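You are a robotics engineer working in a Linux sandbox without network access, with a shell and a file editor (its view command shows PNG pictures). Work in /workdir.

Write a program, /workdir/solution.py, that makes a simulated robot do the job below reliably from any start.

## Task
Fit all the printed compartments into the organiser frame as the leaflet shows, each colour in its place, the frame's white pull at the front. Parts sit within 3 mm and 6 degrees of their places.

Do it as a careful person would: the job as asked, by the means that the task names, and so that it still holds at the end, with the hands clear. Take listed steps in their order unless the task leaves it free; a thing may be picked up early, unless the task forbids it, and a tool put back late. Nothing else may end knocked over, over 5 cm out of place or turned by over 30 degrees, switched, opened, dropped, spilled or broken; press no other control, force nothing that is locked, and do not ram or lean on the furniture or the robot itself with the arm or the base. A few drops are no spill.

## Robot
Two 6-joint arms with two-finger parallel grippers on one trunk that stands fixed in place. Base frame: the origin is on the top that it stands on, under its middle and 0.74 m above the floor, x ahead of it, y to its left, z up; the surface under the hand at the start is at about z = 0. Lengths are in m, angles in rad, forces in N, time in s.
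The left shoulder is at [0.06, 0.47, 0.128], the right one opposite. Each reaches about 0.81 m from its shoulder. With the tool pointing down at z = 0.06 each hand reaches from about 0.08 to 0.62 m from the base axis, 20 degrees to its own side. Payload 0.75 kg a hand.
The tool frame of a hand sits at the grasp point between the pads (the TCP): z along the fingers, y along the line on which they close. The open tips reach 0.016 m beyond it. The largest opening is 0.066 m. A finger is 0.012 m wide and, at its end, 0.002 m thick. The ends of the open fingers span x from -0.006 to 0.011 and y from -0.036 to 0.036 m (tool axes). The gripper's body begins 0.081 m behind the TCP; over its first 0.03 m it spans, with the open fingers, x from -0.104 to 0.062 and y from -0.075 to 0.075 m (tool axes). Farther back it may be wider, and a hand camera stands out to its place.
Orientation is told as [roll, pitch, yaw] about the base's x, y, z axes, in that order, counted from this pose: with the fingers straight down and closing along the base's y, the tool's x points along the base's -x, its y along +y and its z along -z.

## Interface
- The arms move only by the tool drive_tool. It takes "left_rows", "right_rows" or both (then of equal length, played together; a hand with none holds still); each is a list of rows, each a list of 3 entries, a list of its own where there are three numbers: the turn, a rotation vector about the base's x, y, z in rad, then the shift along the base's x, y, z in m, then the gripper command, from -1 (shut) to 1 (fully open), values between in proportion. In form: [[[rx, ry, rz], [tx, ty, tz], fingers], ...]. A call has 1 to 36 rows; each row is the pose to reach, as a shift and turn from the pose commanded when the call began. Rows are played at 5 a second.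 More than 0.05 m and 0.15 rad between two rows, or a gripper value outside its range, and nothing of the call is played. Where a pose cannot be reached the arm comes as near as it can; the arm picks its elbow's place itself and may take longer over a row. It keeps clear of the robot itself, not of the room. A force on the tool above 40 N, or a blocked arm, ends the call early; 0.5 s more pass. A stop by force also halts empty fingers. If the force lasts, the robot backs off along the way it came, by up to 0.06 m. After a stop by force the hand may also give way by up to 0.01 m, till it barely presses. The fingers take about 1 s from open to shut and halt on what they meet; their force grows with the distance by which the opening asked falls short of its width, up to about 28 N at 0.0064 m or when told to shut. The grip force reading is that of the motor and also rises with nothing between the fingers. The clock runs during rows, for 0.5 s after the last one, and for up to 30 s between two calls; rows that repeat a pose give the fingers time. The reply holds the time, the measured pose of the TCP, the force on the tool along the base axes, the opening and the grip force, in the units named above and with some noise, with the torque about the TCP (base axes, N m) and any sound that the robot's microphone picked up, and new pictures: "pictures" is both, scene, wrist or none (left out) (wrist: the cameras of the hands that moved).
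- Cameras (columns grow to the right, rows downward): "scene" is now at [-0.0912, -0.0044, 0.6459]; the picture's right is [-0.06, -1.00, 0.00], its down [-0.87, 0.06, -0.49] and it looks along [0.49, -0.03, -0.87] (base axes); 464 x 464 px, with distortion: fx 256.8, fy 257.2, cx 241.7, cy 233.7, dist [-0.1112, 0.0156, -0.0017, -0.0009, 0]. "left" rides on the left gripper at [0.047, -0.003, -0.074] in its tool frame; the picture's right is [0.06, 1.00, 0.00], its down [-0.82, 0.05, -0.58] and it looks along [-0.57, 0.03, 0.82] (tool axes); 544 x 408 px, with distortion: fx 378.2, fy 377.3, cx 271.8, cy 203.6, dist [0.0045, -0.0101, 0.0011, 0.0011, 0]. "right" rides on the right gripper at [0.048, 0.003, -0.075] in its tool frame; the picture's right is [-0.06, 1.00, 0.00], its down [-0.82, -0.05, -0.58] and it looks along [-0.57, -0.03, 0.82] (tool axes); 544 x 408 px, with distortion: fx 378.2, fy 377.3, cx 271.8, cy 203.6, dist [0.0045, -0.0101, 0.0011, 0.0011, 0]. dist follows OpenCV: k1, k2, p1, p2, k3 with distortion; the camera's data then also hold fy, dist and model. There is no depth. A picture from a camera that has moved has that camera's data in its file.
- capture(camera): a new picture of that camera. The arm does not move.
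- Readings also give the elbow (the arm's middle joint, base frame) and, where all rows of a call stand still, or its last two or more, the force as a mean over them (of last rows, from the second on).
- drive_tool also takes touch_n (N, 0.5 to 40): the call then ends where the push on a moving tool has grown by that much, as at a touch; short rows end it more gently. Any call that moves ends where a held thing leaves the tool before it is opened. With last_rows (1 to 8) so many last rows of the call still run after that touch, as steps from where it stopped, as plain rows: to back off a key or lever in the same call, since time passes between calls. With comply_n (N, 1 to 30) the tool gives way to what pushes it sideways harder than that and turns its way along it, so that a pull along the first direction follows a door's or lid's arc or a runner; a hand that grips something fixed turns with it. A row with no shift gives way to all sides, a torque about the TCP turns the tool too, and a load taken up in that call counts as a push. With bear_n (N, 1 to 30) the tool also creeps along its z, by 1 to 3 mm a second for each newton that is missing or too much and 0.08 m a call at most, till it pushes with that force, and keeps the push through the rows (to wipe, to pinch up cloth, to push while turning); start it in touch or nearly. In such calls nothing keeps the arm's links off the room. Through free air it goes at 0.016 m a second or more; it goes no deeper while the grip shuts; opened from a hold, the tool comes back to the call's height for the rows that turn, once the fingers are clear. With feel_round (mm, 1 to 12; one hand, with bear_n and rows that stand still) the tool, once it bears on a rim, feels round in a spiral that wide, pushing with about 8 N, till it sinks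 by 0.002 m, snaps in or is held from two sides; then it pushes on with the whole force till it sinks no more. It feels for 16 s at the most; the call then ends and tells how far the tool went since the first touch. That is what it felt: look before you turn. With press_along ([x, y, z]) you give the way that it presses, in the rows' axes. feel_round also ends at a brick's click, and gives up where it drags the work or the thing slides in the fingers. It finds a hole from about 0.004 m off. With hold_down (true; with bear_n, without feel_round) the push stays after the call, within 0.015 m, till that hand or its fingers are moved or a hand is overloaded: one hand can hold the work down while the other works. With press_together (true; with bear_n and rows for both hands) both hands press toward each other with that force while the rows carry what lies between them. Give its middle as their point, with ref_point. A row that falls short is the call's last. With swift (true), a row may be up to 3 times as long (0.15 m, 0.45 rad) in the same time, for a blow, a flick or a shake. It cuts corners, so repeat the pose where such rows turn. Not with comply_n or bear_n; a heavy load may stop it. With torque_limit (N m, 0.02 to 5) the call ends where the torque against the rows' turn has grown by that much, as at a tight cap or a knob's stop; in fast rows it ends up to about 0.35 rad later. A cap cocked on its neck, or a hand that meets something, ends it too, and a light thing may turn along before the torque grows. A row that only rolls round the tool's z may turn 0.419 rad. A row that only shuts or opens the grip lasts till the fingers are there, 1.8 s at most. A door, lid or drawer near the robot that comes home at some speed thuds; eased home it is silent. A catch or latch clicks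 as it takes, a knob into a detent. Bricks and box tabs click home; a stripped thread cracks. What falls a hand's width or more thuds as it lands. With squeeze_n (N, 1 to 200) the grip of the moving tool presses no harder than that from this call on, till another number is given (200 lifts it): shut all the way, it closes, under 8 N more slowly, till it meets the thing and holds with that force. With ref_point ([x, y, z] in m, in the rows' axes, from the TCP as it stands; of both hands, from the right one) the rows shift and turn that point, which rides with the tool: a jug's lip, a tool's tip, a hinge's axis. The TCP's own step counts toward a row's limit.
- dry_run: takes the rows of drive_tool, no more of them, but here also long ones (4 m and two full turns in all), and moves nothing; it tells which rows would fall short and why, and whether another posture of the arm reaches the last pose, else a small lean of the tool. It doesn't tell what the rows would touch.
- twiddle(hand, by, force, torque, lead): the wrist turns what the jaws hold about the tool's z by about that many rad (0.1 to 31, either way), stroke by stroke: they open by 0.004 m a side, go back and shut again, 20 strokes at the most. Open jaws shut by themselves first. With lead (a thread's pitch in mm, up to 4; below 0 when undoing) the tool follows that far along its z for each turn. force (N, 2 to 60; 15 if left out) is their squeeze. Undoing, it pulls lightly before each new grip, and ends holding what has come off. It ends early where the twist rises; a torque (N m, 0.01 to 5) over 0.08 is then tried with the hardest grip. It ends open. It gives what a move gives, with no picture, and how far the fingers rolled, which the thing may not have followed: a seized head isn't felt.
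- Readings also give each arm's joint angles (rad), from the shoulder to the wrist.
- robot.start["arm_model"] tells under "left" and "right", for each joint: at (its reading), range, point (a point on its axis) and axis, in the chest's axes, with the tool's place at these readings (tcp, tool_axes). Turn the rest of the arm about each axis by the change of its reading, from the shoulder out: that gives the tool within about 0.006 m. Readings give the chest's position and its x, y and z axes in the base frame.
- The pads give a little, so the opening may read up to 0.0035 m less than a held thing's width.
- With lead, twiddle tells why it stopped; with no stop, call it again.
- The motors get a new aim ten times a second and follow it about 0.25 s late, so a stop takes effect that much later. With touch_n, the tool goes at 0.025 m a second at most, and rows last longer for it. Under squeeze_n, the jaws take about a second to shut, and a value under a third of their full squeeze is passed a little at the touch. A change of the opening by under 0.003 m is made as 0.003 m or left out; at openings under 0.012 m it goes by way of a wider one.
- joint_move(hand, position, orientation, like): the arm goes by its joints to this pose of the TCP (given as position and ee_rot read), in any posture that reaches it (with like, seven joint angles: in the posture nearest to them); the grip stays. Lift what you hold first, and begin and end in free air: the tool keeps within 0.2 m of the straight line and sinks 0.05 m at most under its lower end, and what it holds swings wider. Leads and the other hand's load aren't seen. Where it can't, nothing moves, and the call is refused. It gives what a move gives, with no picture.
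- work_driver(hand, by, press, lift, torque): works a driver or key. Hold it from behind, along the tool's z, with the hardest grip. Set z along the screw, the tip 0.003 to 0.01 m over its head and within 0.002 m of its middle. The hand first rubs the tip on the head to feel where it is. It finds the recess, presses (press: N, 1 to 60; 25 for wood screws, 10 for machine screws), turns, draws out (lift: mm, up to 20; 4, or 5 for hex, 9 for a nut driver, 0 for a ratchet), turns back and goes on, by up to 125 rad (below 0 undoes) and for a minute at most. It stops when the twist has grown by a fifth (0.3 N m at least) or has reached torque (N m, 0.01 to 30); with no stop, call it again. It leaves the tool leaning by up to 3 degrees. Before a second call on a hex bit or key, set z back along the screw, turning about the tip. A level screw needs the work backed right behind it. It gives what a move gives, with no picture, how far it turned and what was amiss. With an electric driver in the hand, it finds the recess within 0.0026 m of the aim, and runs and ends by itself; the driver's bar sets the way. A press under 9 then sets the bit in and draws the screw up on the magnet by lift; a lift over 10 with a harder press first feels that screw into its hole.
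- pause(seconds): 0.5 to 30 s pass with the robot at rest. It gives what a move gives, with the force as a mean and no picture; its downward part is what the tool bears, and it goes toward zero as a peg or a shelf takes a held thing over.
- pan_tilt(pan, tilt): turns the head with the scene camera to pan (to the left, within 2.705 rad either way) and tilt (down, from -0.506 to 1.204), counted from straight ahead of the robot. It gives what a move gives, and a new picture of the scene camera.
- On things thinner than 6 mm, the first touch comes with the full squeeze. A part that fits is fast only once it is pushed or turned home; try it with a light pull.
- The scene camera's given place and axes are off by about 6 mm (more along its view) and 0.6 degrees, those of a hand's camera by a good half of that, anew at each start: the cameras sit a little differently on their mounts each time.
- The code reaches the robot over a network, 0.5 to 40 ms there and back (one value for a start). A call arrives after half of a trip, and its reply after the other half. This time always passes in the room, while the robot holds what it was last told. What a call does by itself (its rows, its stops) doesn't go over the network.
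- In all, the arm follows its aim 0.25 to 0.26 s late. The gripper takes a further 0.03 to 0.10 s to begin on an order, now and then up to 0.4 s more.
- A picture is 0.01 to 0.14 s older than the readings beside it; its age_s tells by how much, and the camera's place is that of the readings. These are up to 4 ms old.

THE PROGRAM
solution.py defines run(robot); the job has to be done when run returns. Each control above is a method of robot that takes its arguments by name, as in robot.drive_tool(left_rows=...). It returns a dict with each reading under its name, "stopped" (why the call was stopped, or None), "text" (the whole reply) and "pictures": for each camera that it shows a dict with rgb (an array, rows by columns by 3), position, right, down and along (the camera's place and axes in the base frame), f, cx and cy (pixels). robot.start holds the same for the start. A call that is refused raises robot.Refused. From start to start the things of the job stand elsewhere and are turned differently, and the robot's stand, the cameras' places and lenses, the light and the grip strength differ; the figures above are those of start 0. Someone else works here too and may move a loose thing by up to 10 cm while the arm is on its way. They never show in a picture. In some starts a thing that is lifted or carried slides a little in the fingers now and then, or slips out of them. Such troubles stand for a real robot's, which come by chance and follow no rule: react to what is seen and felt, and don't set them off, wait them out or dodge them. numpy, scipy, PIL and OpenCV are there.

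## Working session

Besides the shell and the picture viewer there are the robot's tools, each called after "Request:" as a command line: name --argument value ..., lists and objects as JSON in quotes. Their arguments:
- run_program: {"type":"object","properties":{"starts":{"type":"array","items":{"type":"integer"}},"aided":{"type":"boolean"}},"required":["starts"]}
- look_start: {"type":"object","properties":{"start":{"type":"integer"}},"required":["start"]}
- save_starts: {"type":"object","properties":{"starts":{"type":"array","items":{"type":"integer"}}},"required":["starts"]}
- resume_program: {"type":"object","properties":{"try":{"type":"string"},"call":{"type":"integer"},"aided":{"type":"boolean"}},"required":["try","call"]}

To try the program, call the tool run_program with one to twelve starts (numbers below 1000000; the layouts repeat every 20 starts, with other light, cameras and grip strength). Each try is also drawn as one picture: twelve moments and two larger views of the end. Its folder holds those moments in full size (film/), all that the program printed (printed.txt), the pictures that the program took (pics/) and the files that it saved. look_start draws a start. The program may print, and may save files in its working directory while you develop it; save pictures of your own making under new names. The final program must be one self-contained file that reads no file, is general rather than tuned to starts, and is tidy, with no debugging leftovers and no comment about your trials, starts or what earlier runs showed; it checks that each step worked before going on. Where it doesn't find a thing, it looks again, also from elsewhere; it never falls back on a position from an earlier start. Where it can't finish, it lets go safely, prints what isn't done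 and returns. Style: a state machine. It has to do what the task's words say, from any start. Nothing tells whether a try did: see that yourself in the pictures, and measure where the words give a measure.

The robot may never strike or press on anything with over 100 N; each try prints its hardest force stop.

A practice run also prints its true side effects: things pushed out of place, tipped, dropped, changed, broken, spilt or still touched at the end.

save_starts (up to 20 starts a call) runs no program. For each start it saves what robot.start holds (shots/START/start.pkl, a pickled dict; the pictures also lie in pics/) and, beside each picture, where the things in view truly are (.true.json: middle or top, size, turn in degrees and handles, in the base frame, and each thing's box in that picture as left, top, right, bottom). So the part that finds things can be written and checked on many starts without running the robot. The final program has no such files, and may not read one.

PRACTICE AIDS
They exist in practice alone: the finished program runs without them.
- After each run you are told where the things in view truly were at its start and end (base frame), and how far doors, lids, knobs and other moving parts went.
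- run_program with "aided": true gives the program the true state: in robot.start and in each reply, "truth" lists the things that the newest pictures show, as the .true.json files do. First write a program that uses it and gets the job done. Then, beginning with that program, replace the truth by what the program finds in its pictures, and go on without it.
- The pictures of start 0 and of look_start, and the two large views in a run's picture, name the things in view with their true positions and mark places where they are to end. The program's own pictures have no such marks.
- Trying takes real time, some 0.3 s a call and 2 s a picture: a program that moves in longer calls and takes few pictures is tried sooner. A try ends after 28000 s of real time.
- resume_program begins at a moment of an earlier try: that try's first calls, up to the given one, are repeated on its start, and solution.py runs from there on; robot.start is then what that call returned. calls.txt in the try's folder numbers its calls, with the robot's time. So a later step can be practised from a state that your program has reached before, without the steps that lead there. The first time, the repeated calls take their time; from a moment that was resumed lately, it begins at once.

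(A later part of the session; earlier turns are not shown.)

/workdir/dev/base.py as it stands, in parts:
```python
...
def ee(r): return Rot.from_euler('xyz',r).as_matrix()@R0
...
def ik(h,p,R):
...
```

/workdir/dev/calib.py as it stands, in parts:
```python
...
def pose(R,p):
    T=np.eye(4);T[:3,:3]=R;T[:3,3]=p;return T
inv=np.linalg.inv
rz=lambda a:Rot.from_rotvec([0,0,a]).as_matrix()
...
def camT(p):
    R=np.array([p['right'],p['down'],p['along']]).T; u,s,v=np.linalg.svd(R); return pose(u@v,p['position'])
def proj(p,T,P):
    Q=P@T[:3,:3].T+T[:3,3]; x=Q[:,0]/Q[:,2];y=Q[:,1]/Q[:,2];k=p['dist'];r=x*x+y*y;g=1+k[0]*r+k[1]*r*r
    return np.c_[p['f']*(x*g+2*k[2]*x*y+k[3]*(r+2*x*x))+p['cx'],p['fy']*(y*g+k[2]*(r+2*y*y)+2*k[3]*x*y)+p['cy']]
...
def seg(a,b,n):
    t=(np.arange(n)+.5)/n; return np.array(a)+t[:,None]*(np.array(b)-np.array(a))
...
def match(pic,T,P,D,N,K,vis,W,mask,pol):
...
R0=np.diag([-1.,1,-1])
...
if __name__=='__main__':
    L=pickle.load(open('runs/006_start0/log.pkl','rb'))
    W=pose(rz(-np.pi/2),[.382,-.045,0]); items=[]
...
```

View /workdir/dev/a.png

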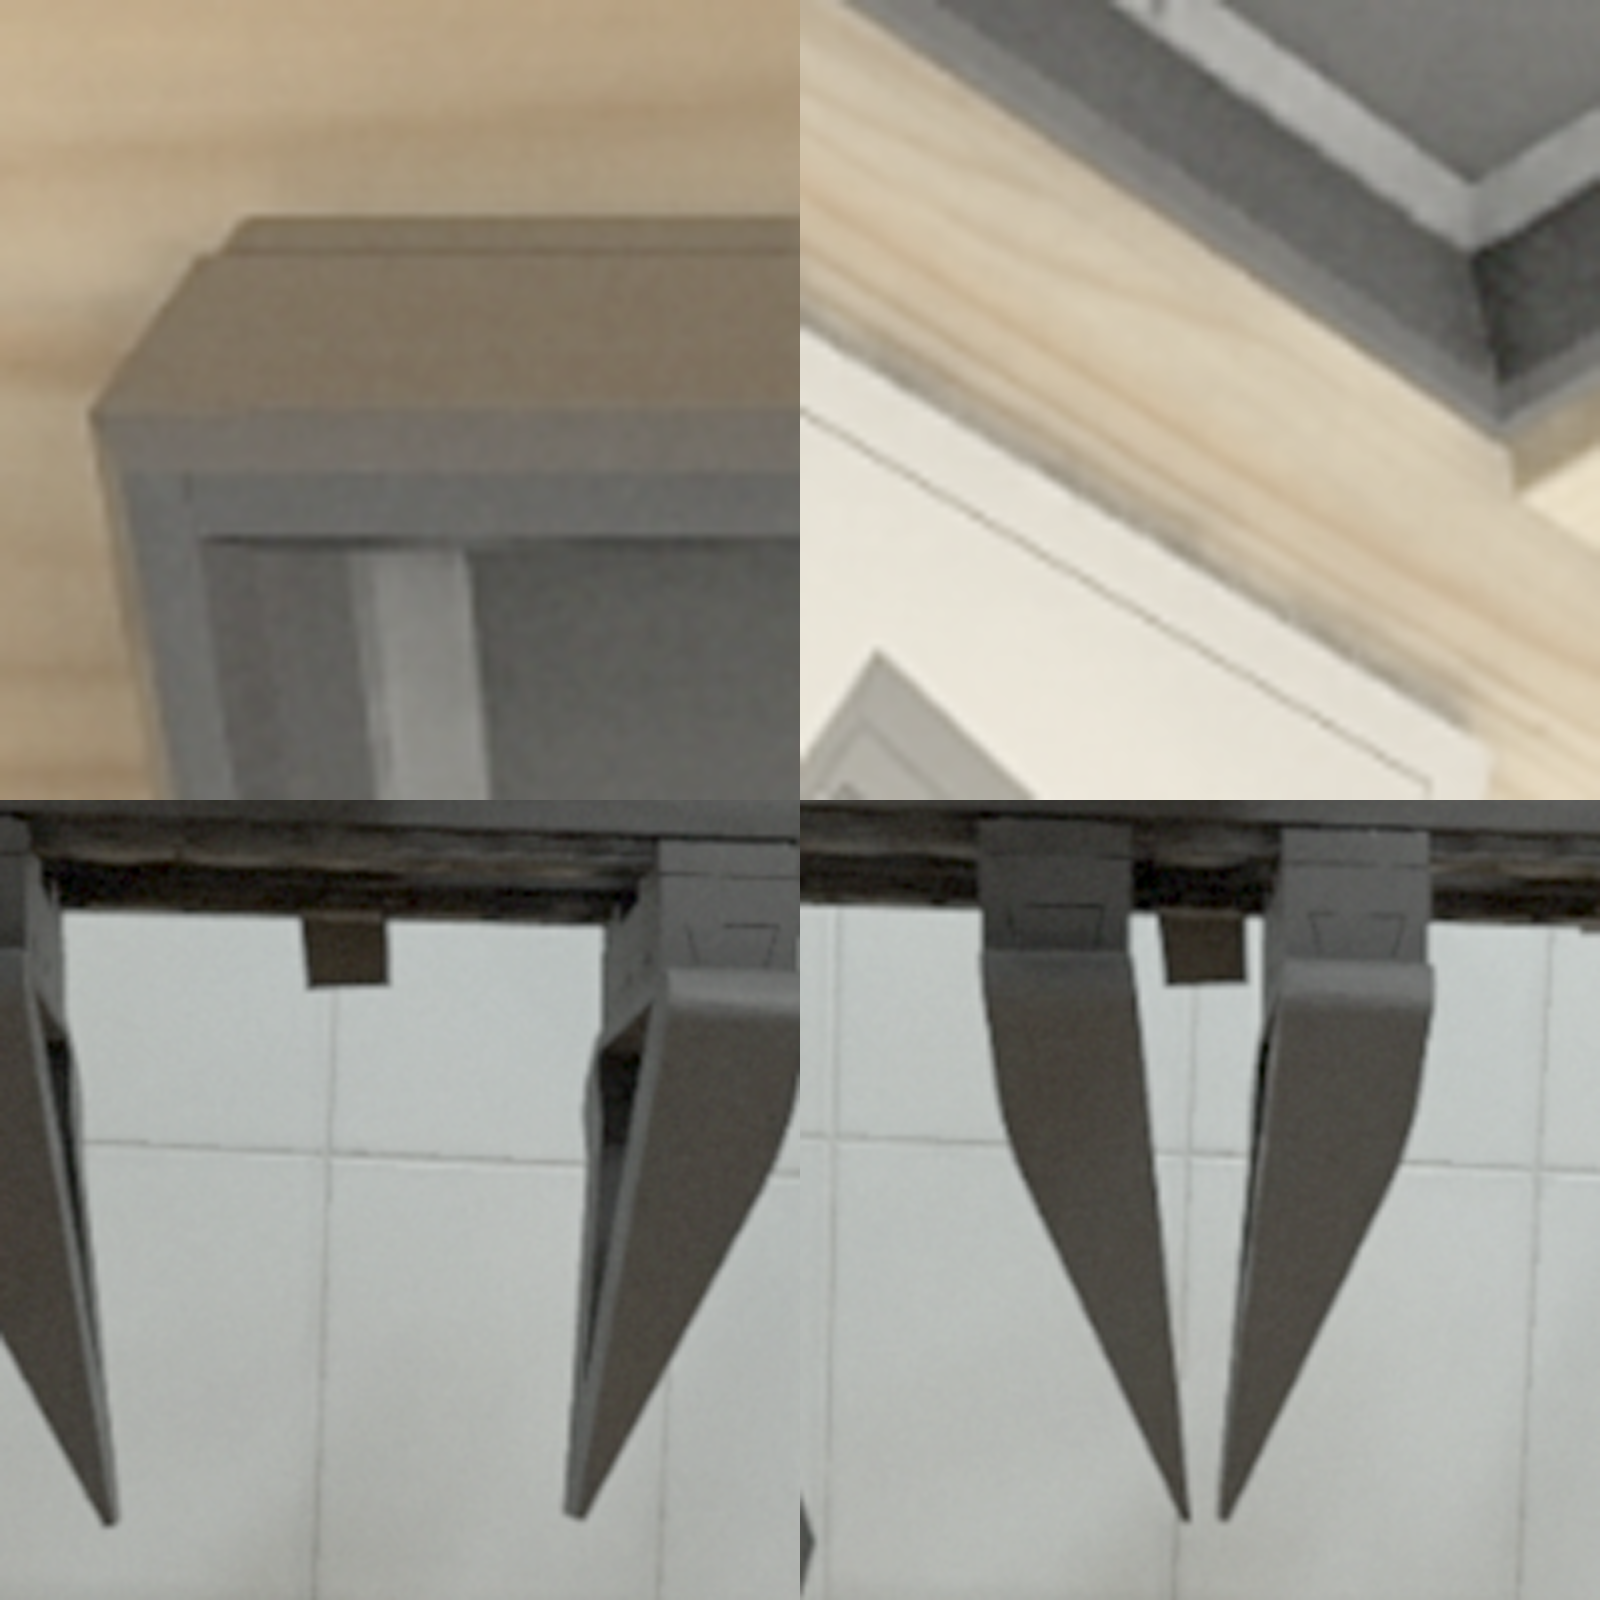

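```bash
cd /workdir; cat > dev/t1.py <<'E'
import pickle,cv2,numpy as np,sys
sys.path.insert(0,'dev')
from calib import *
ims=[]
for s in range(20):
    d=pickle.load(open(f'shots/{s}/start.pkl','rb'))
    for h in('left','right'):
        p=d['pictures'][h]; T=pose(Rot.from_euler('xyz',d[h+'_ee_rot']).as_matrix()@R0,d[h+'_position']); M=inv(T)@camT(p)
        if s<8: print(s,h,np.round(M[:3,3]*1000,1),np.round(M[:3,2],3),np.round(M[:3,0],3),p['f'],p['cx'],p['cy'],p['dist'],p['rgb'].shape)
        im=p['rgb'].copy()
        for y in(-.033,.033):
            for x in(-.004,.008):
                u=proj(p,inv(M),np.array([[x,y,.016]]))[0]; cv2.circle(im,tuple(u.round().astype(int)),3,(255,0,0),-1)
        if h=='right' or s<5: ims.append(cv2.resize(im,None,fx=.6,fy=.6,interpolation=cv2.INTER_AREA))
    if s<8: p=d['pictures']['scene']; print(p['f'],p['cx'],p['cy'],p['dist'],p['rgb'].shape)
cv2.imwrite('dev/b.png',np.vstack([np.hstack(ims[5*k:5*k+5]) for k in range(5)])[...,::-1])
E
python3 dev/t1.py
```

```text
0 left [ 46.9  -2.6 -74.7] [-0.574  0.036  0.818] [ 0.061  0.998 -0.001] 378.2 271.8 203.6 [ 0.0045 -0.0101  0.0011  0.0011  0.    ] (408, 544, 3)
0 right [ 48.3   2.4 -74.5] [-0.574 -0.033  0.818] [-0.06   0.998 -0.001] 378.2 271.8 203.6 [ 0.0045 -0.0101  0.0011  0.0011  0.    ] (408, 544, 3)
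256.8 241.7 233.7 [-0.1112  0.0156 -0.0017 -0.0009  0.    ] (464, 464, 3)
1 left [ 48.7  -3.3 -75.7] [-0.574  0.035  0.818] [0.061 0.998 0.   ] 378.2 271.8 203.6 [ 0.0045 -0.0101  0.0011  0.0011  0.    ] (408, 544, 3)
1 right [ 47.4   3.2 -74.2] [-0.574 -0.034  0.818] [-0.058  0.998  0.001] 378.2 271.8 203.6 [ 0.0045 -0.0101  0.0011  0.0011  0.    ] (408, 544, 3)
228.0 241.7 233.7 [-0.1112  0.0156 -0.0017 -0.0009  0.    ] (464, 464, 3)
2 left [ 47.7  -3.2 -75.4] [-0.575  0.035  0.817] [ 0.059  0.998 -0.002] 378.2 271.8 203.6 [ 0.0045 -0.0101  0.0011  0.0011  0.    ] (408, 544, 3)
2 right [ 48.7   3.  -74.3] [-0.575 -0.033  0.817] [-0.059  0.998 -0.001] 378.2 271.8 203.6 [ 0.0045 -0.0101  0.0011  0.0011  0.    ] (408, 544, 3)
234.4 241.7 233.7 [-0.1112  0.0156 -0.0017 -0.0009  0.    ] (464, 464, 3)
3 left [ 47.5  -3.  -75.5] [-0.576  0.034  0.817] [0.06  0.998 0.001] 378.2 271.8 203.6 [ 0.0045 -0.0101  0.0011  0.0011  0.    ] (408, 544, 3)
3 right [ 48.7   2.5 -74.5] [-0.577 -0.034  0.816] [-0.059  0.998  0.   ] 378.2 271.8 203.6 [ 0.0045 -0.0101  0.0011  0.0011  0.    ] (408, 544, 3)
264.0 241.7 233.7 [-0.1112  0.0156 -0.0017 -0.0009  0.    ] (464, 464, 3)
4 left [ 47.8  -3.2 -75.5] [-0.575  0.034  0.817] [ 0.058  0.998 -0.001] 378.2 271.8 203.6 [ 0.0045 -0.0101  0.0011  0.0011  0.    ] (408, 544, 3)
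4 right [ 48.2   3.2 -74.2] [-0.574 -0.034  0.818] [-0.061  0.998 -0.001] 378.2 271.8 203.6 [ 0.0045 -0.0101  0.0011  0.0011  0.    ] (408, 544, 3)
238.1 241.7 233.7 [-0.1112  0.0156 -0.0017 -0.0009  0.    ] (464, 464, 3)
5 left [ 47.5  -2.4 -75.3] [-0.574  0.034  0.818] [0.06  0.998 0.   ] 378.2 271.8 203.6 [ 0.0045 -0.0101  0.0011  0.0011  0.    ] (408, 544, 3)
5 right [ 48.6   2.3 -74.6] [-0.574 -0.034  0.818] [-0.058  0.998  0.001] 378.2 271.8 203.6 [ 0.0045 -0.0101  0.0011  0.0011  0.    ] (408, 544, 3)
268.4 241.7 233.7 [-0.1112  0.0156 -0.0017 -0.0009  0.    ] (464, 464, 3)
6 left [ 47.1  -2.6 -75.9] [-0.573  0.035  0.819] [ 0.06   0.998 -0.001] 378.2 271.8 203.6 [ 0.0045 -0.0101  0.0011  0.0011  0.    ] (408, 544, 3)
6 right [ 48.5   2.2 -73.9] [-0.574 -0.034  0.818] [-0.058  0.998  0.   ] 378.2 271.8 203.6 [ 0.0045 -0.0101  0.0011  0.0011  0.    ] (408, 544, 3)
286.5 241.7 233.7 [-0.1112  0.0156 -0.0017 -0.0009  0.    ] (464, 464, 3)
7 left [ 47.9  -2.  -75.9] [-0.574  0.033  0.818] [0.058 0.998 0.001] 378.2 271.8 203.6 [ 0.0045 -0.0101  0.0011  0.0011  0.    ] (408, 544, 3)
7 right [ 47.4   2.3 -74.4] [-0.575 -0.034  0.817] [-0.061  0.998 -0.001] 378.2 271.8 203.6 [ 0.0045 -0.0101  0.0011  0.0011  0.    ] (408, 544, 3)
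279.5 241.7 233.7 [-0.1112  0.0156 -0.0017 -0.0009  0.    ] (464, 464, 3)
```

View /workdir/dev/b.png

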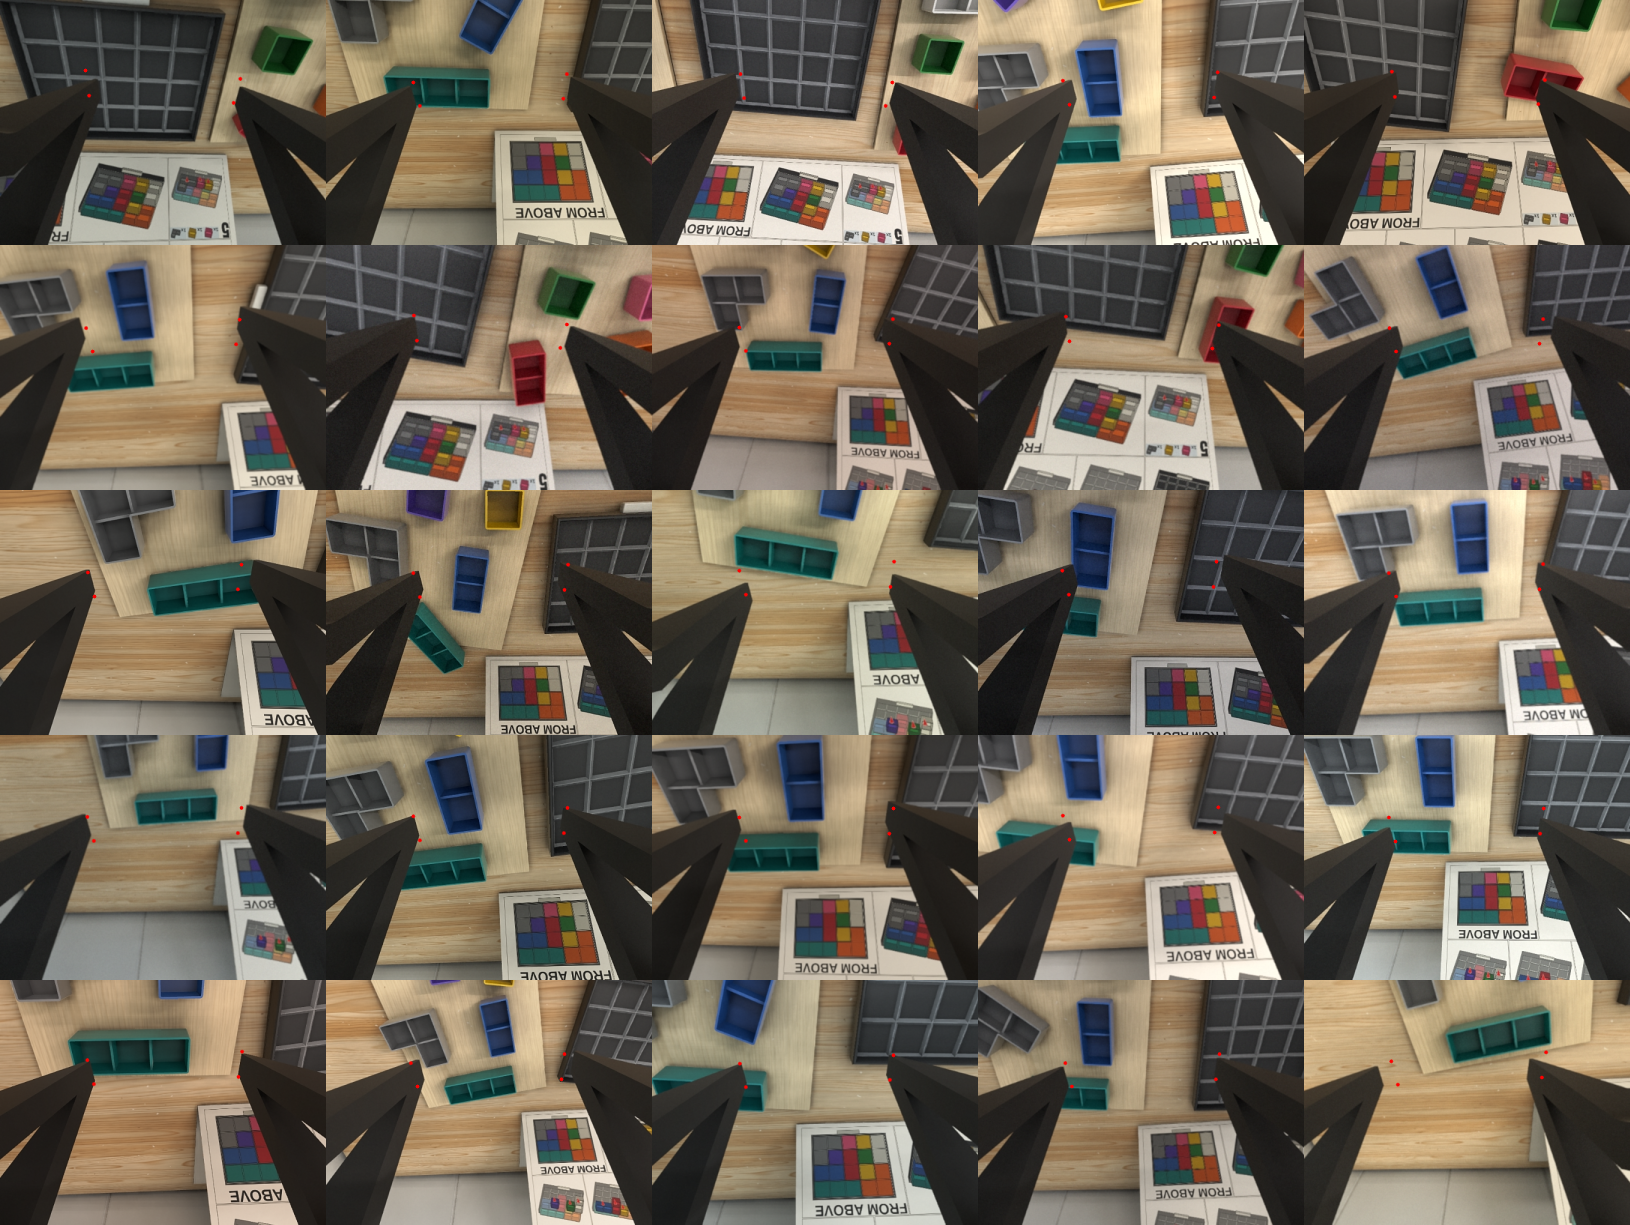

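```bash
cd /workdir; cat > dev/t2.py <<'E'
import pickle,cv2,numpy as np,sys
sys.path.insert(0,'dev')
from calib import *
MOUNT={'left':pose(np.array([[.06,-.816,-.5745],[.998,.049,.0345],[0,-.576,.8177]]),[.0478,-.0029,-.0755]),'right':pose(np.array([[-.06,-.816,-.5745],[.998,-.049,-.0345],[0,-.576,.8177]]),[.0481,.0028,-.0745])}
for M in MOUNT.values():
    u,s,v=np.linalg.svd(M[:3,:3]);M[:3,:3]=u@v
def edges(g,w):
    P=[];D=[];N=[]
    for s in(1,-1):
        for a,b,n,c in(([g['xa'],g['t'],16],[g['xa']+g['sa']*40,g['t']+g['so']*40,-24],[1,1,0],14),([g['xb'],g['y'],16],[g['xb']-g['sb']*60,g['y']+g['si']*60,-44],[-1,-1,0],14),([g['xa'],g['y'],16],[g['xb'],g['y'],16],[0,-1,1],8)):
            a=(np.array(a)+[0,w*500,0])*[1,s,1];b=(np.array(b)+[0,w*500,0])*[1,s,1]
            P+=list(seg(a+(b-a)*.1,b-(b-a)*.1,c));D+=[(b-a)/np.linalg.norm(b-a)]*c;N+=[np.array(n)*[1,s,1]]*c
    return np.array(P)/1000,np.array(D),np.array(N,float),np.zeros(len(P),int)
g=dict(xa=8,xb=-2.5,t=1.2,y=0,sa=.29,so=.44,sb=.37,si=.087)
items=[]
for s in range(20):
    d=pickle.load(open(f'shots/{s}/start.pkl','rb'))
    for h in('left','right'): items.append(dict(pics=[(d['pictures'][h],.066)],h=h,v=np.zeros(3),s=s))
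L=pickle.load(open('runs/006_start0/log.pkl','rb'))
items.append(dict(pics=[(L[k]['rep']['pictures']['right'],L[k]['rep']['right_width']) for k in(14,29,48,49,50)],h='right',v=np.zeros(3),s=0))
vis=lambda P,N,K,c:np.ones(len(P),bool)
def T(I,v=None):
    M=MOUNT[I['h']].copy(); M[:3,3]+=I['v'] if v is None else v; return inv(M)
for it,W in enumerate([30,20,12,8,5,4,3,3,2,2,2]):
    for I in items:
        I['m']=[match(p,T(I),*edges(g,w),vis,W,np.zeros((408,544)),np.array([1])) for p,w in I['pics']]
        I['f']=lambda g,v,I=I:np.concatenate([((proj(p,T(I,v),edges(g,w)[0][i])-q)*n).sum(1) for (p,w),(i,q,n) in zip(I['pics'],I['m'])])
        I['v']=least_squares(lambda v:np.r_[I['f'](g,v),v/.003],I['v'],loss='cauchy',f_scale=W/4,x_scale=.001).x
    if it<2: continue
    ks=list(g); A=[];b=[]
    for k,I in enumerate(items):
        r=I['f'](g,I['v']); J=np.zeros((len(r),len(ks)+3*len(items)))
        for a,n in enumerate(ks): J[:,a]=(I['f']({**g,n:g[n]+1e-3},I['v'])-r)/1e-3
        for a in range(3): J[:,len(ks)+3*k+a]=(I['f'](g,I['v']+np.eye(3)[a]*1e-5)-r)/1e-2
        w=1/np.sqrt(1+(r/1.)**2); A.append(J*w[:,None]); b.append(-r*w); I['r']=r
        J=np.zeros((3,J.shape[1])); J[:,len(ks)+3*k:][:,:3]=np.eye(3)/2; A.append(J); b.append(-I['v']*1000/2)
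    A=np.vstack(A);b=np.concatenate(b); x=np.linalg.lstsq(A,b)[0]
    for a,n in enumerate(ks): g[n]+=x[a]
    for k,I in enumerate(items): I['v']=I['v']+x[len(ks)+3*k:][:3]/1000
print({k:round(float(v),3) for k,v in g.items()})
for I in items: print(I['s'],I['h'],np.round(I['v']*1000,1),len(I['r']),np.round(np.median(abs(I['r'])),2),end=' | ')
for h in MOUNT: print(h,np.mean([I['v'] for I in items if I['h']==h],0)*1000,np.std([I['v'] for I in items if I['h']==h],0)*1000)
E
python3 dev/t2.py
cat > dev/t3.py <<'E'
import pickle,cv2,numpy as np,sys,json
sys.path.insert(0,'dev')
from calib import *
t=json.load(open('shots/0/pics/000_scene.true.json'))['things']
for s in (0,1,2,7,10,13):
    t=json.load(open(f'shots/{s}/pics/000_scene.true.json'))['things']
    print(s,[(x['name'][:3],x['centre'][:2],x['size'][:2],x['yaw']) for x in t if 'comp' in x['name']])
E
python3 dev/t3.py
```

```text
{'xa': 7.313, 'xb': -2.516, 't': 1.751, 'y': -0.122, 'sa': 0.201, 'so': 0.444, 'sb': 0.359, 'si': 0.1}
0 left [ 5.1 -3.1 -5.6] 60 0.3 | 0 right [-0.8 -0.5  4.6] 48 0.08 | 1 left [-1.8  0.2  4.6] 62 0.17 | 1 right [ 0.8 -1.4 -5.3] 63 0.23 | 2 left [ 1.5 -0.8 -4.6] 60 0.53 | 2 right [-5.9  1.1  2.4] 49 0.31 | 3 left [-1.1 -1.3  2.1] 64 0.22 | 3 right [-0.8  2.7 -6. ] 47 0.2 | 4 left [-2.3  0.4 -0.3] 58 0.22 | 4 right [-1.6 -3.7  2. ] 60 0.16 | 5 left [ 4.  -1.3 -1.1] 42 0.26 | 5 right [-3.8 -3.3  5. ] 60 0.11 | 6 left [-1.2 -0.5  1.2] 53 0.2 | 6 right [ 2.3  0.2 -7.7] 58 0.2 | 7 left [-0.5 -0.6  1.6] 62 0.16 | 7 right [ 6.2 -1.6 -2.8] 71 0.26 | 8 left [ 3.2  2.  -6.2] 62 0.25 | 8 right [-2.5 -3.2 -3.4] 64 0.16 | 9 left [ 1.3 -0.5  2.2] 62 0.37 | 9 right [ 2.   0.6 -7.3] 62 0.35 | 10 left [-0.3  2.1  3.1] 66 0.14 | 10 right [-3.4 -1.   3.7] 62 0.35 | 11 left [-3.8 -2.4 -9. ] 36 0.13 | 11 right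 [ 0.4  0.7 -3. ] 64 0.41 | 12 left [-2.5 -0.3  7.5] 54 0.28 | 12 right [-3.   1.6 -2.2] 55 0.44 | 13 left [ 3.5  0.5 -2.9] 59 0.11 | 13 right [ 1.5 -2.5  1.2] 58 0.26 | 14 left [ 1.1 -0.8 -1.9] 59 0.38 | 14 right [3.9 1.3 0.7] 61 0.1 | 15 left [ 2.   1.8 -7.5] 47 0.24 | 15 right [-0.1 -0.4 -2. ] 46 0.28 | 16 left [ 2.9 -2.4 -0.9] 59 0.18 | 16 right [-1.3 -3.   0.1] 62 0.33 | 17 left [-1.7 -2.6 -0.7] 52 0.35 | 17 right [ 1.9  0.1 -3.1] 55 0.31 | 18 left [-2.7 -4.  -5.1] 36 0.1 | 18 right [0.7 0.7 1.5] 56 0.19 | 19 left [-3.6 -0.5  5.9] 60 0.24 | 19 right [1.3 6.5 1.4] 48 0.29 | 0 right [-0.9 -0.5  4.6] 298 0.13 | left [ 0.15741678 -0.70530356 -0.87363634] [2.60364578 1.6115939  4.41639079]
right [-0.14989795 -0.26989059 -0.7531192 ] [2.71704491 2.30306557 3.83448868]
0 [('cor', [0.412, 0.293], [0.089, 0.089], 2.0), ('lon', [0.438, -0.354], [0.134, 0.044], -91.0), ('squ', [0.229, -0.265], [0.044, 0.044], -83.0), ('dou', [0.447, 0.174], [0.044, 0.089], 142.0), ('dou', [0.338, -0.284], [0.089, 0.044], -28.0), ('dou', [0.237, 0.164], [0.044, 0.089], 2.0), ('squ', [0.321, 0.147], [0.044, 0.044], -94.0), ('squ', [0.228, -0.355], [0.044, 0.044], -96.0), ('cor', [0.331, -0.414], [0.089, 0.089], -91.0), ('squ', [0.232, 0.32], [0.044, 0.044], 28.0), ('squ', [0.31, 0.257], [0.044, 0.044], -78.0)]
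1 [('cor', [0.458, 0.425], [0.089, 0.089], 3.0), ('lon', [0.494, -0.236], [0.134, 0.044], -93.0), ('squ', [0.289, -0.139], [0.044, 0.044], -85.0), ('dou', [0.474, 0.284], [0.044, 0.089], -87.0), ('dou', [0.392, -0.175], [0.089, 0.044], -3.0), ('dou', [0.284, 0.295], [0.044, 0.089], 3.0), ('squ', [0.357, 0.281], [0.044, 0.044], 180.0), ('squ', [0.275, -0.244], [0.044, 0.044], 30.0), ('cor', [0.386, -0.292], [0.089, 0.089], -93.0), ('squ', [0.278, 0.435], [0.044, 0.044], -83.0), ('squ', [0.357, 0.389], [0.044, 0.044], -77.0)]
2 [('cor', [0.468, 0.45], [0.089, 0.089], -119.0), ('lon', [0.482, -0.236], [0.134, 0.044], -89.0), ('squ', [0.27, -0.157], [0.044, 0.044], -81.0), ('dou', [0.461, 0.271], [0.044, 0.089], 169.0), ('dou', [0.376, -0.184], [0.089, 0.044], 1.0), ('dou', [0.288, 0.304], [0.044, 0.089], 1.0), ('squ', [0.371, 0.286], [0.044, 0.044], -95.0), ('squ', [0.272, -0.247], [0.044, 0.044], -94.0), ('cor', [0.379, -0.301], [0.089, 0.089], -89.0), ('squ', [0.285, 0.444], [0.044, 0.044], -85.0), ('squ', [0.363, 0.395], [0.044, 0.044], -79.0)]
7 [('cor', [0.472, 0.279], [0.089, 0.089], -2.0), ('lon', [0.477, -0.386], [0.134, 0.044], -101.0), ('squ', [0.287, -0.262], [0.044, 0.044], -93.0), ('dou', [0.474, 0.147], [0.044, 0.089], -173.0), ('dou', [0.384, -0.312], [0.089, 0.044], -11.0), ('dou', [0.288, 0.163], [0.044, 0.089], -2.0), ('squ', [0.37, 0.14], [0.044, 0.044], -98.0), ('squ', [0.27, -0.35], [0.044, 0.044], -106.0), ('cor', [0.362, -0.426], [0.089, 0.089], -101.0), ('squ', [0.293, 0.303], [0.044, 0.044], -88.0), ('squ', [0.382, 0.234], [0.044, 0.044], -110.0)]
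10 [('cor', [0.411, 0.286], [0.089, 0.089], 6.0), ('lon', [0.443, -0.362], [0.134, 0.044], -88.0), ('squ', [0.23, -0.284], [0.044, 0.044], -80.0), ('dou', [0.45, 0.128], [0.044, 0.089], -60.0), ('dou', [0.336, -0.311], [0.089, 0.044], 2.0), ('dou', [0.245, 0.145], [0.044, 0.089], 6.0), ('squ', [0.33, 0.134], [0.044, 0.044], -90.0), ('squ', [0.233, -0.374], [0.044, 0.044], -93.0), ('cor', [0.34, -0.428], [0.089, 0.089], -88.0), ('squ', [0.23, 0.284], [0.044, 0.044], -80.0), ('squ', [0.312, 0.243], [0.044, 0.044], -74.0)]
13 [('cor', [0.43, 0.385], [0.089, 0.089], 2.0), ('lon', [0.429, -0.305], [0.134, 0.044], -102.0), ('squ', [0.242, -0.165], [0.044, 0.044], 2.0), ('dou', [0.444, 0.243], [0.044, 0.089], -88.0), ('dou', [0.317, -0.229], [0.089, 0.044], 173.0), ('dou', [0.254, 0.258], [0.044, 0.089], 2.0), ('squ', [0.354, 0.223], [0.044, 0.044], 11.0), ('squ', [0.222, -0.265], [0.044, 0.044], -107.0), ('cor', [0.313, -0.343], [0.089, 0.089], -102.0), ('squ', [0.249, 0.397], [0.044, 0.044], -84.0), ('squ', [0.337, 0.363], [0.044, 0.044], 170.0)]
```

```bash
cd /workdir; cat > dev/t4.py <<'E'
import pickle,cv2,numpy as np,sys,json
sys.path.insert(0,'dev')
from calib import *
names='orange teal yellow red blue white green purple grey yellow pink'.split()
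np.set_printoptions(linewidth=200,suppress=True,precision=2)
from collections import defaultdict
cols={'orange':(255,128,0),'teal':(0,160,160),'yellow':(220,200,0),'red':(255,0,0),'blue':(0,0,255),'white':(200,200,255),'green':(0,160,0),'purple':(140,0,200),'grey':(90,90,90),'pink':(255,100,180),'board':(160,140,90),'table':(120,60,0),'frame':(0,0,0)}
canv=np.full((900,1800,3),255,'u1')
def chroma(px):
    l=np.log(px.astype(float)+6); return np.c_[l[:,0]-l[:,2],l[:,1]-(l[:,0]+l[:,2])/2,l.mean(1)]
S=defaultdict(list)
for s in range(20):
    d=pickle.load(open(f'shots/{s}/start.pkl','rb')); p=d['pictures']['scene']; im=p['rgb']
    t=json.load(open(f'shots/{s}/pics/000_scene.true.json'))['things']
    def px(b,f=.25):
        w,h=b[2]-b[0],b[3]-b[1]; return im[int(b[1]+h*f):int(b[3]-h*f),int(b[0]+w*f):int(b[2]-w*f)].reshape(-1,3)
    fr=chroma(px(t[0]['box'])); 
    u=proj(p,inv(camT(p)),np.array([[x,y,0] for x in np.linspace(.06,.16,10) for y in np.linspace(-.3,.3,30)])).astype(int); tb=chroma(im[u[:,1],u[:,0]])
    bd=[]
    for x in t:
        if x['name']=='parts board':
            P=np.array([[a,b,.004] for a in np.linspace(-.11,.11,20) for b in np.linspace(-.13,.13,20)])@rz(np.radians(x['yaw'])).T+x['centre']
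            u=proj(p,inv(camT(p)),P).astype(int); c=chroma(im[u[:,1],u[:,0]]); bd.append(c[c[:,2]>np.percentile(c[:,2],55)])
    bd=np.vstack(bd); ref=np.median(bd,0)
    print(s,'board',ref,'frame',np.median(fr,0)-ref,'table',np.median(tb,0)-ref)
    for n,c in [(n,chroma(px(x['box']))) for n,x in zip(names,[x for x in t if 'comp' in x['name']])]+[('board',bd),('table',tb),('frame',fr)]:
        c=c-ref; S[n].append(np.median(c,0))
        for q in c[np.random.permutation(len(c))[:40]]:
            cv2.circle(canv,(int(450+q[0]*200),int(500-q[1]*300)),1,cols[n],-1); cv2.circle(canv,(int(1350+q[0]*200),int(150-q[2]*300)),1,cols[n],-1)
for n in S: print(n,np.median(S[n],0),np.percentile(S[n],15,0),np.percentile(S[n],85,0))
cv2.imwrite('dev/a.png',canv[...,::-1])
E
python3 dev/t4.py
```

```text
0 board [0.45 0.06 5.01] frame [-0.33 -0.06 -0.99] table [ 0.09 -0.01  0.08]
1 board [0.35 0.04 5.05] frame [-0.33 -0.05 -0.91] table [ 0.08 -0.01  0.1 ]
2 board [0.43 0.05 4.97] frame [-0.33 -0.05 -1.05] table [ 0.08 -0.01  0.05]
3 board [0.28 0.05 4.91] frame [-0.35 -0.05 -0.95] table [ 0.05 -0.01  0.1 ]
4 board [0.17 0.05 5.13] frame [-0.34 -0.05 -1.02] table [ 0.07 -0.01  0.09]
5 board [0.29 0.06 5.18] frame [-0.34 -0.05 -1.04] table [ 0.07 -0.01  0.09]
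6 board [0.37 0.06 5.03] frame [-0.34 -0.06 -1.08] table [ 0.07 -0.01  0.08]
7 board [0.25 0.09 5.03] frame [-0.34 -0.05 -0.92] table [ 0.07 -0.    0.12]
8 board [0.26 0.03 5.08] frame [-0.35 -0.05 -0.99] table [ 0.07 -0.01  0.06]
9 board [0.3  0.05 5.22] frame [-0.33 -0.05 -1.01] table [ 0.04 -0.01  0.06]
10 board [0.33 0.05 5.2 ] frame [-0.34 -0.05 -0.97] table [ 0.07 -0.01  0.04]
11 board [0.33 0.07 4.97] frame [-0.35 -0.05 -0.99] table [ 0.08 -0.01  0.04]
12 board [0.35 0.05 4.96] frame [-0.35 -0.05 -0.96] table [ 0.08 -0.    0.11]
13 board [0.37 0.05 5.09] frame [-0.34 -0.05 -1.03] table [ 0.07 -0.01  0.02]
14 board [0.21 0.06 5.22] frame [-0.34 -0.05 -1.02] table [ 0.07 -0.01  0.07]
15 board [0.37 0.05 5.08] frame [-0.33 -0.05 -0.98] table [ 0.05 -0.01  0.07]
16 board [0.26 0.06 5.23] frame [-0.33 -0.05 -0.96] table [ 0.06 -0.01  0.08]
17 board [0.28 0.06 4.99] frame [-0.35 -0.05 -0.98] table [ 0.08 -0.01  0.05]
18 board [0.31 0.06 5.05] frame [-0.33 -0.05 -1.01] table [ 0.08 -0.01  0.06]
19 board [0.34 0.07 5.25] frame [-0.32 -0.05 -1.09] table [ 0.07 -0.01  0.04]
orange [ 1.6   0.06 -1.27] [ 1.4   0.02 -1.35] [ 1.72  0.09 -1.14]
teal [-1.38  0.51 -1.23] [-1.54  0.34 -1.33] [-1.01  0.59 -1.09]
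yellow [ 1.51  0.61 -1.12] [ 1.3   0.51 -1.26] [ 1.75  0.72 -1.01]
red [ 0.92 -0.82 -1.52] [ 0.86 -0.9  -1.58] [ 0.99 -0.74 -1.37]
blue [-1.47 -0.06 -1.35] [-1.52 -0.07 -1.47] [-1.42 -0.04 -1.26]
white [-0.25 -0.03 -0.47] [-0.25 -0.03 -0.51] [-0.24 -0.03 -0.41]
green [-0.41  0.73 -1.61] [-0.46  0.69 -1.68] [-0.37  0.79 -1.53]
purple [-0.93 -0.6  -1.22] [-0.95 -0.62 -1.29] [-0.91 -0.58 -1.16]
grey [-0.34 -0.05 -0.96] [-0.35 -0.05 -1.03] [-0.33 -0.05 -0.93]
pink [ 0.29 -0.69 -0.91] [ 0.28 -0.72 -0.99] [ 0.31 -0.67 -0.84]
board [0. 0. 0.] [ 0.  0. -0.] [0. 0. 0.]
table [ 0.07 -0.01  0.07] [ 0.06 -0.01  0.04] [ 0.08 -0.01  0.1 ]
frame [-0.34 -0.05 -0.99] [-0.35 -0.05 -1.04] [-0.33 -0.05 -0.96]
```

View /workdir/dev/a.png

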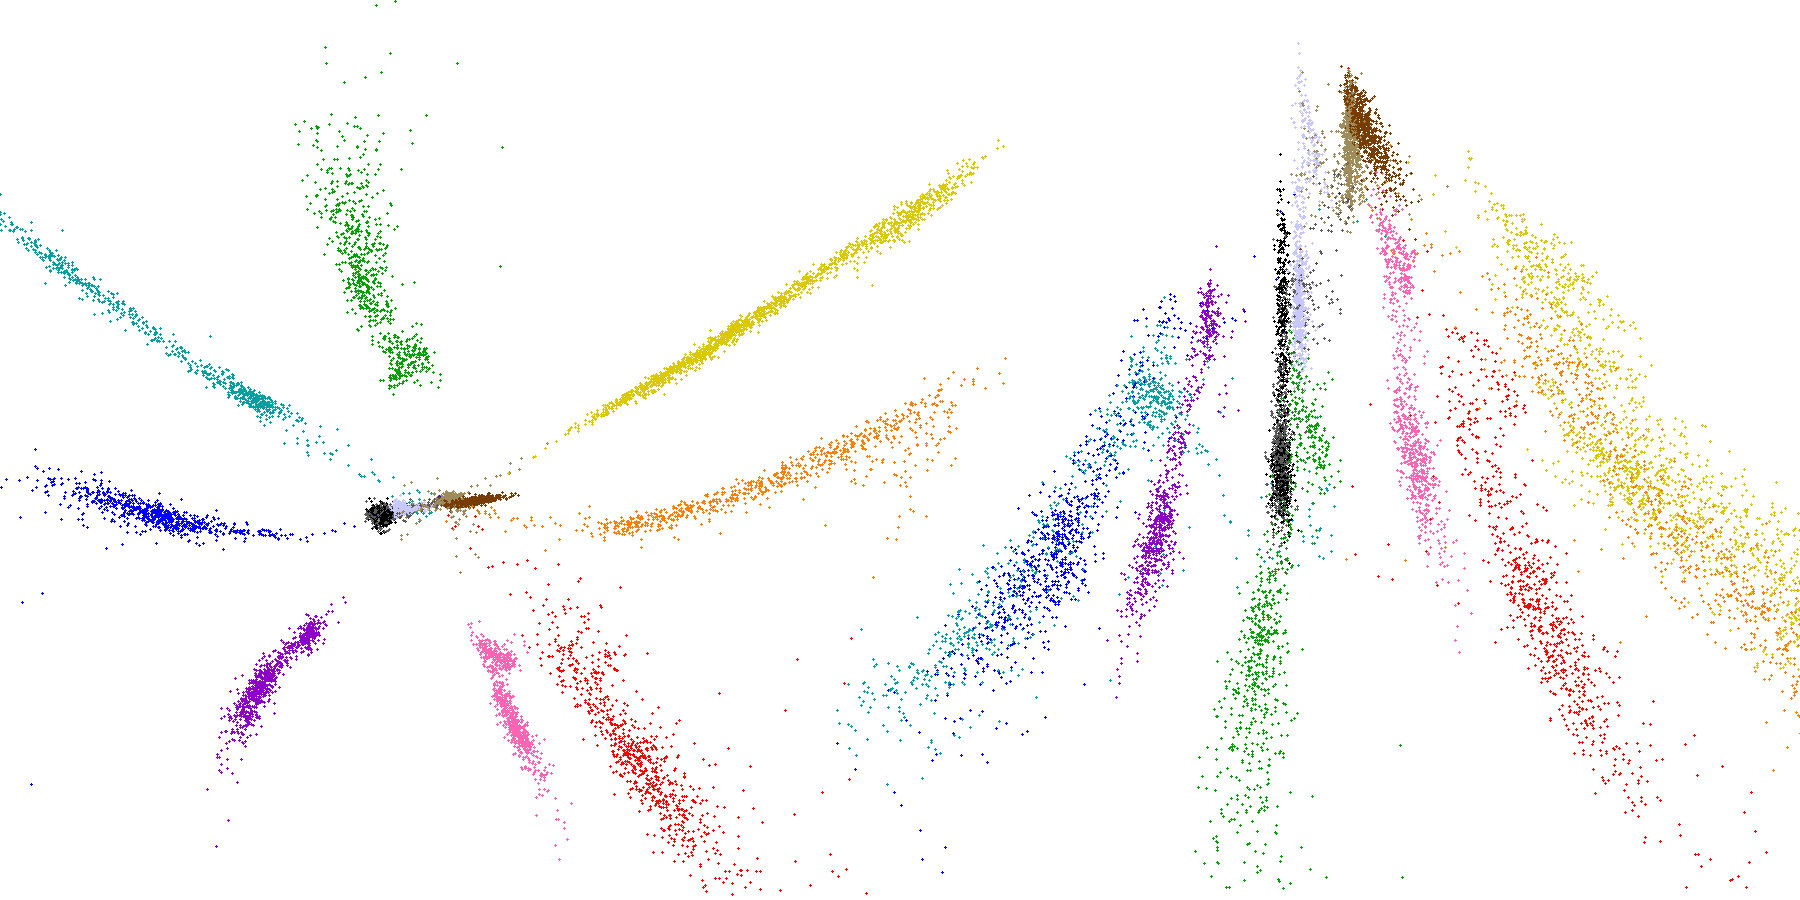

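```bash
cd /workdir; cat > dev/t5.py <<'E'
import pickle,cv2,numpy as np,sys,json
sys.path.insert(0,'dev')
from calib import *
import base
X,Y=np.meshgrid(np.arange(.75,.05,-.003),np.arange(.62,-.62,-.003),indexing='ij')
ims=[]
for s in (10,2,18,4):
    d=pickle.load(open(f'shots/{s}/start.pkl','rb')); p=d['pictures']['scene']
    u=proj(p,inv(camT(p)),np.c_[X.ravel(),Y.ravel(),X.ravel()*0+.005]).astype('f4').reshape(*X.shape,2)
    im=cv2.remap(p['rgb'],u[...,0],u[...,1],cv2.INTER_CUBIC)
    l=np.log(cv2.GaussianBlur(im,(0,0),.7).astype('f4')+6); a=l[...,0]-l[...,2]; b=l[...,1]-(l[...,0]+l[...,2])/2
    m=l.mean(2)>4.8; a0,b0=np.median(a[m]),np.median(b[m])
    g=lambda x:np.repeat(np.clip(128+x,0,255).astype('u1')[...,None],3,2)
    ims.append(np.hstack([im,g((a-a0)*500),g((b-b0)*3000),g((l.mean(2)-np.median(l.mean(2)[m]))*400)]))
cv2.imwrite('dev/a.png',np.vstack(ims)[...,::-1])
np.set_printoptions(linewidth=200,suppress=True,precision=0)
L=pickle.load(open('runs/006_start0/log.pkl','rb'))
for h in('right','left'):
  prev=None;rows=[]
  for l in L[:54]:
    r=l['rep']; qc=base.ik(h,*l['cmd'][h][:2]); qr=base.ik(h,np.array(r[h+'_position']),base.ee(r[h+'_ee_rot']))
    if prev is not None: rows.append((qr-prev,qr-qc,qr))
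    prev=qr
  d,e,q=map(np.array,zip(*rows))
  for j in range(6): print(h,j,'+',e[d[:,j]>.02,j]*1000,'\n     -',e[d[:,j]<-.02,j]*1000)
E
python3 dev/t5.py
```

```text
Traceback (most recent call last):
  File "/workdir/dev/t5.py", line 21, in <module>
    r=l['rep']; qc=base.ik(h,*l['cmd'][h][:2]); qr=base.ik(h,np.array(r[h+'_position']),base.ee(r[h+'_ee_rot']))
                                                                      ~^^^^^^^^^^^^^^^
KeyError: 'right_position'
```

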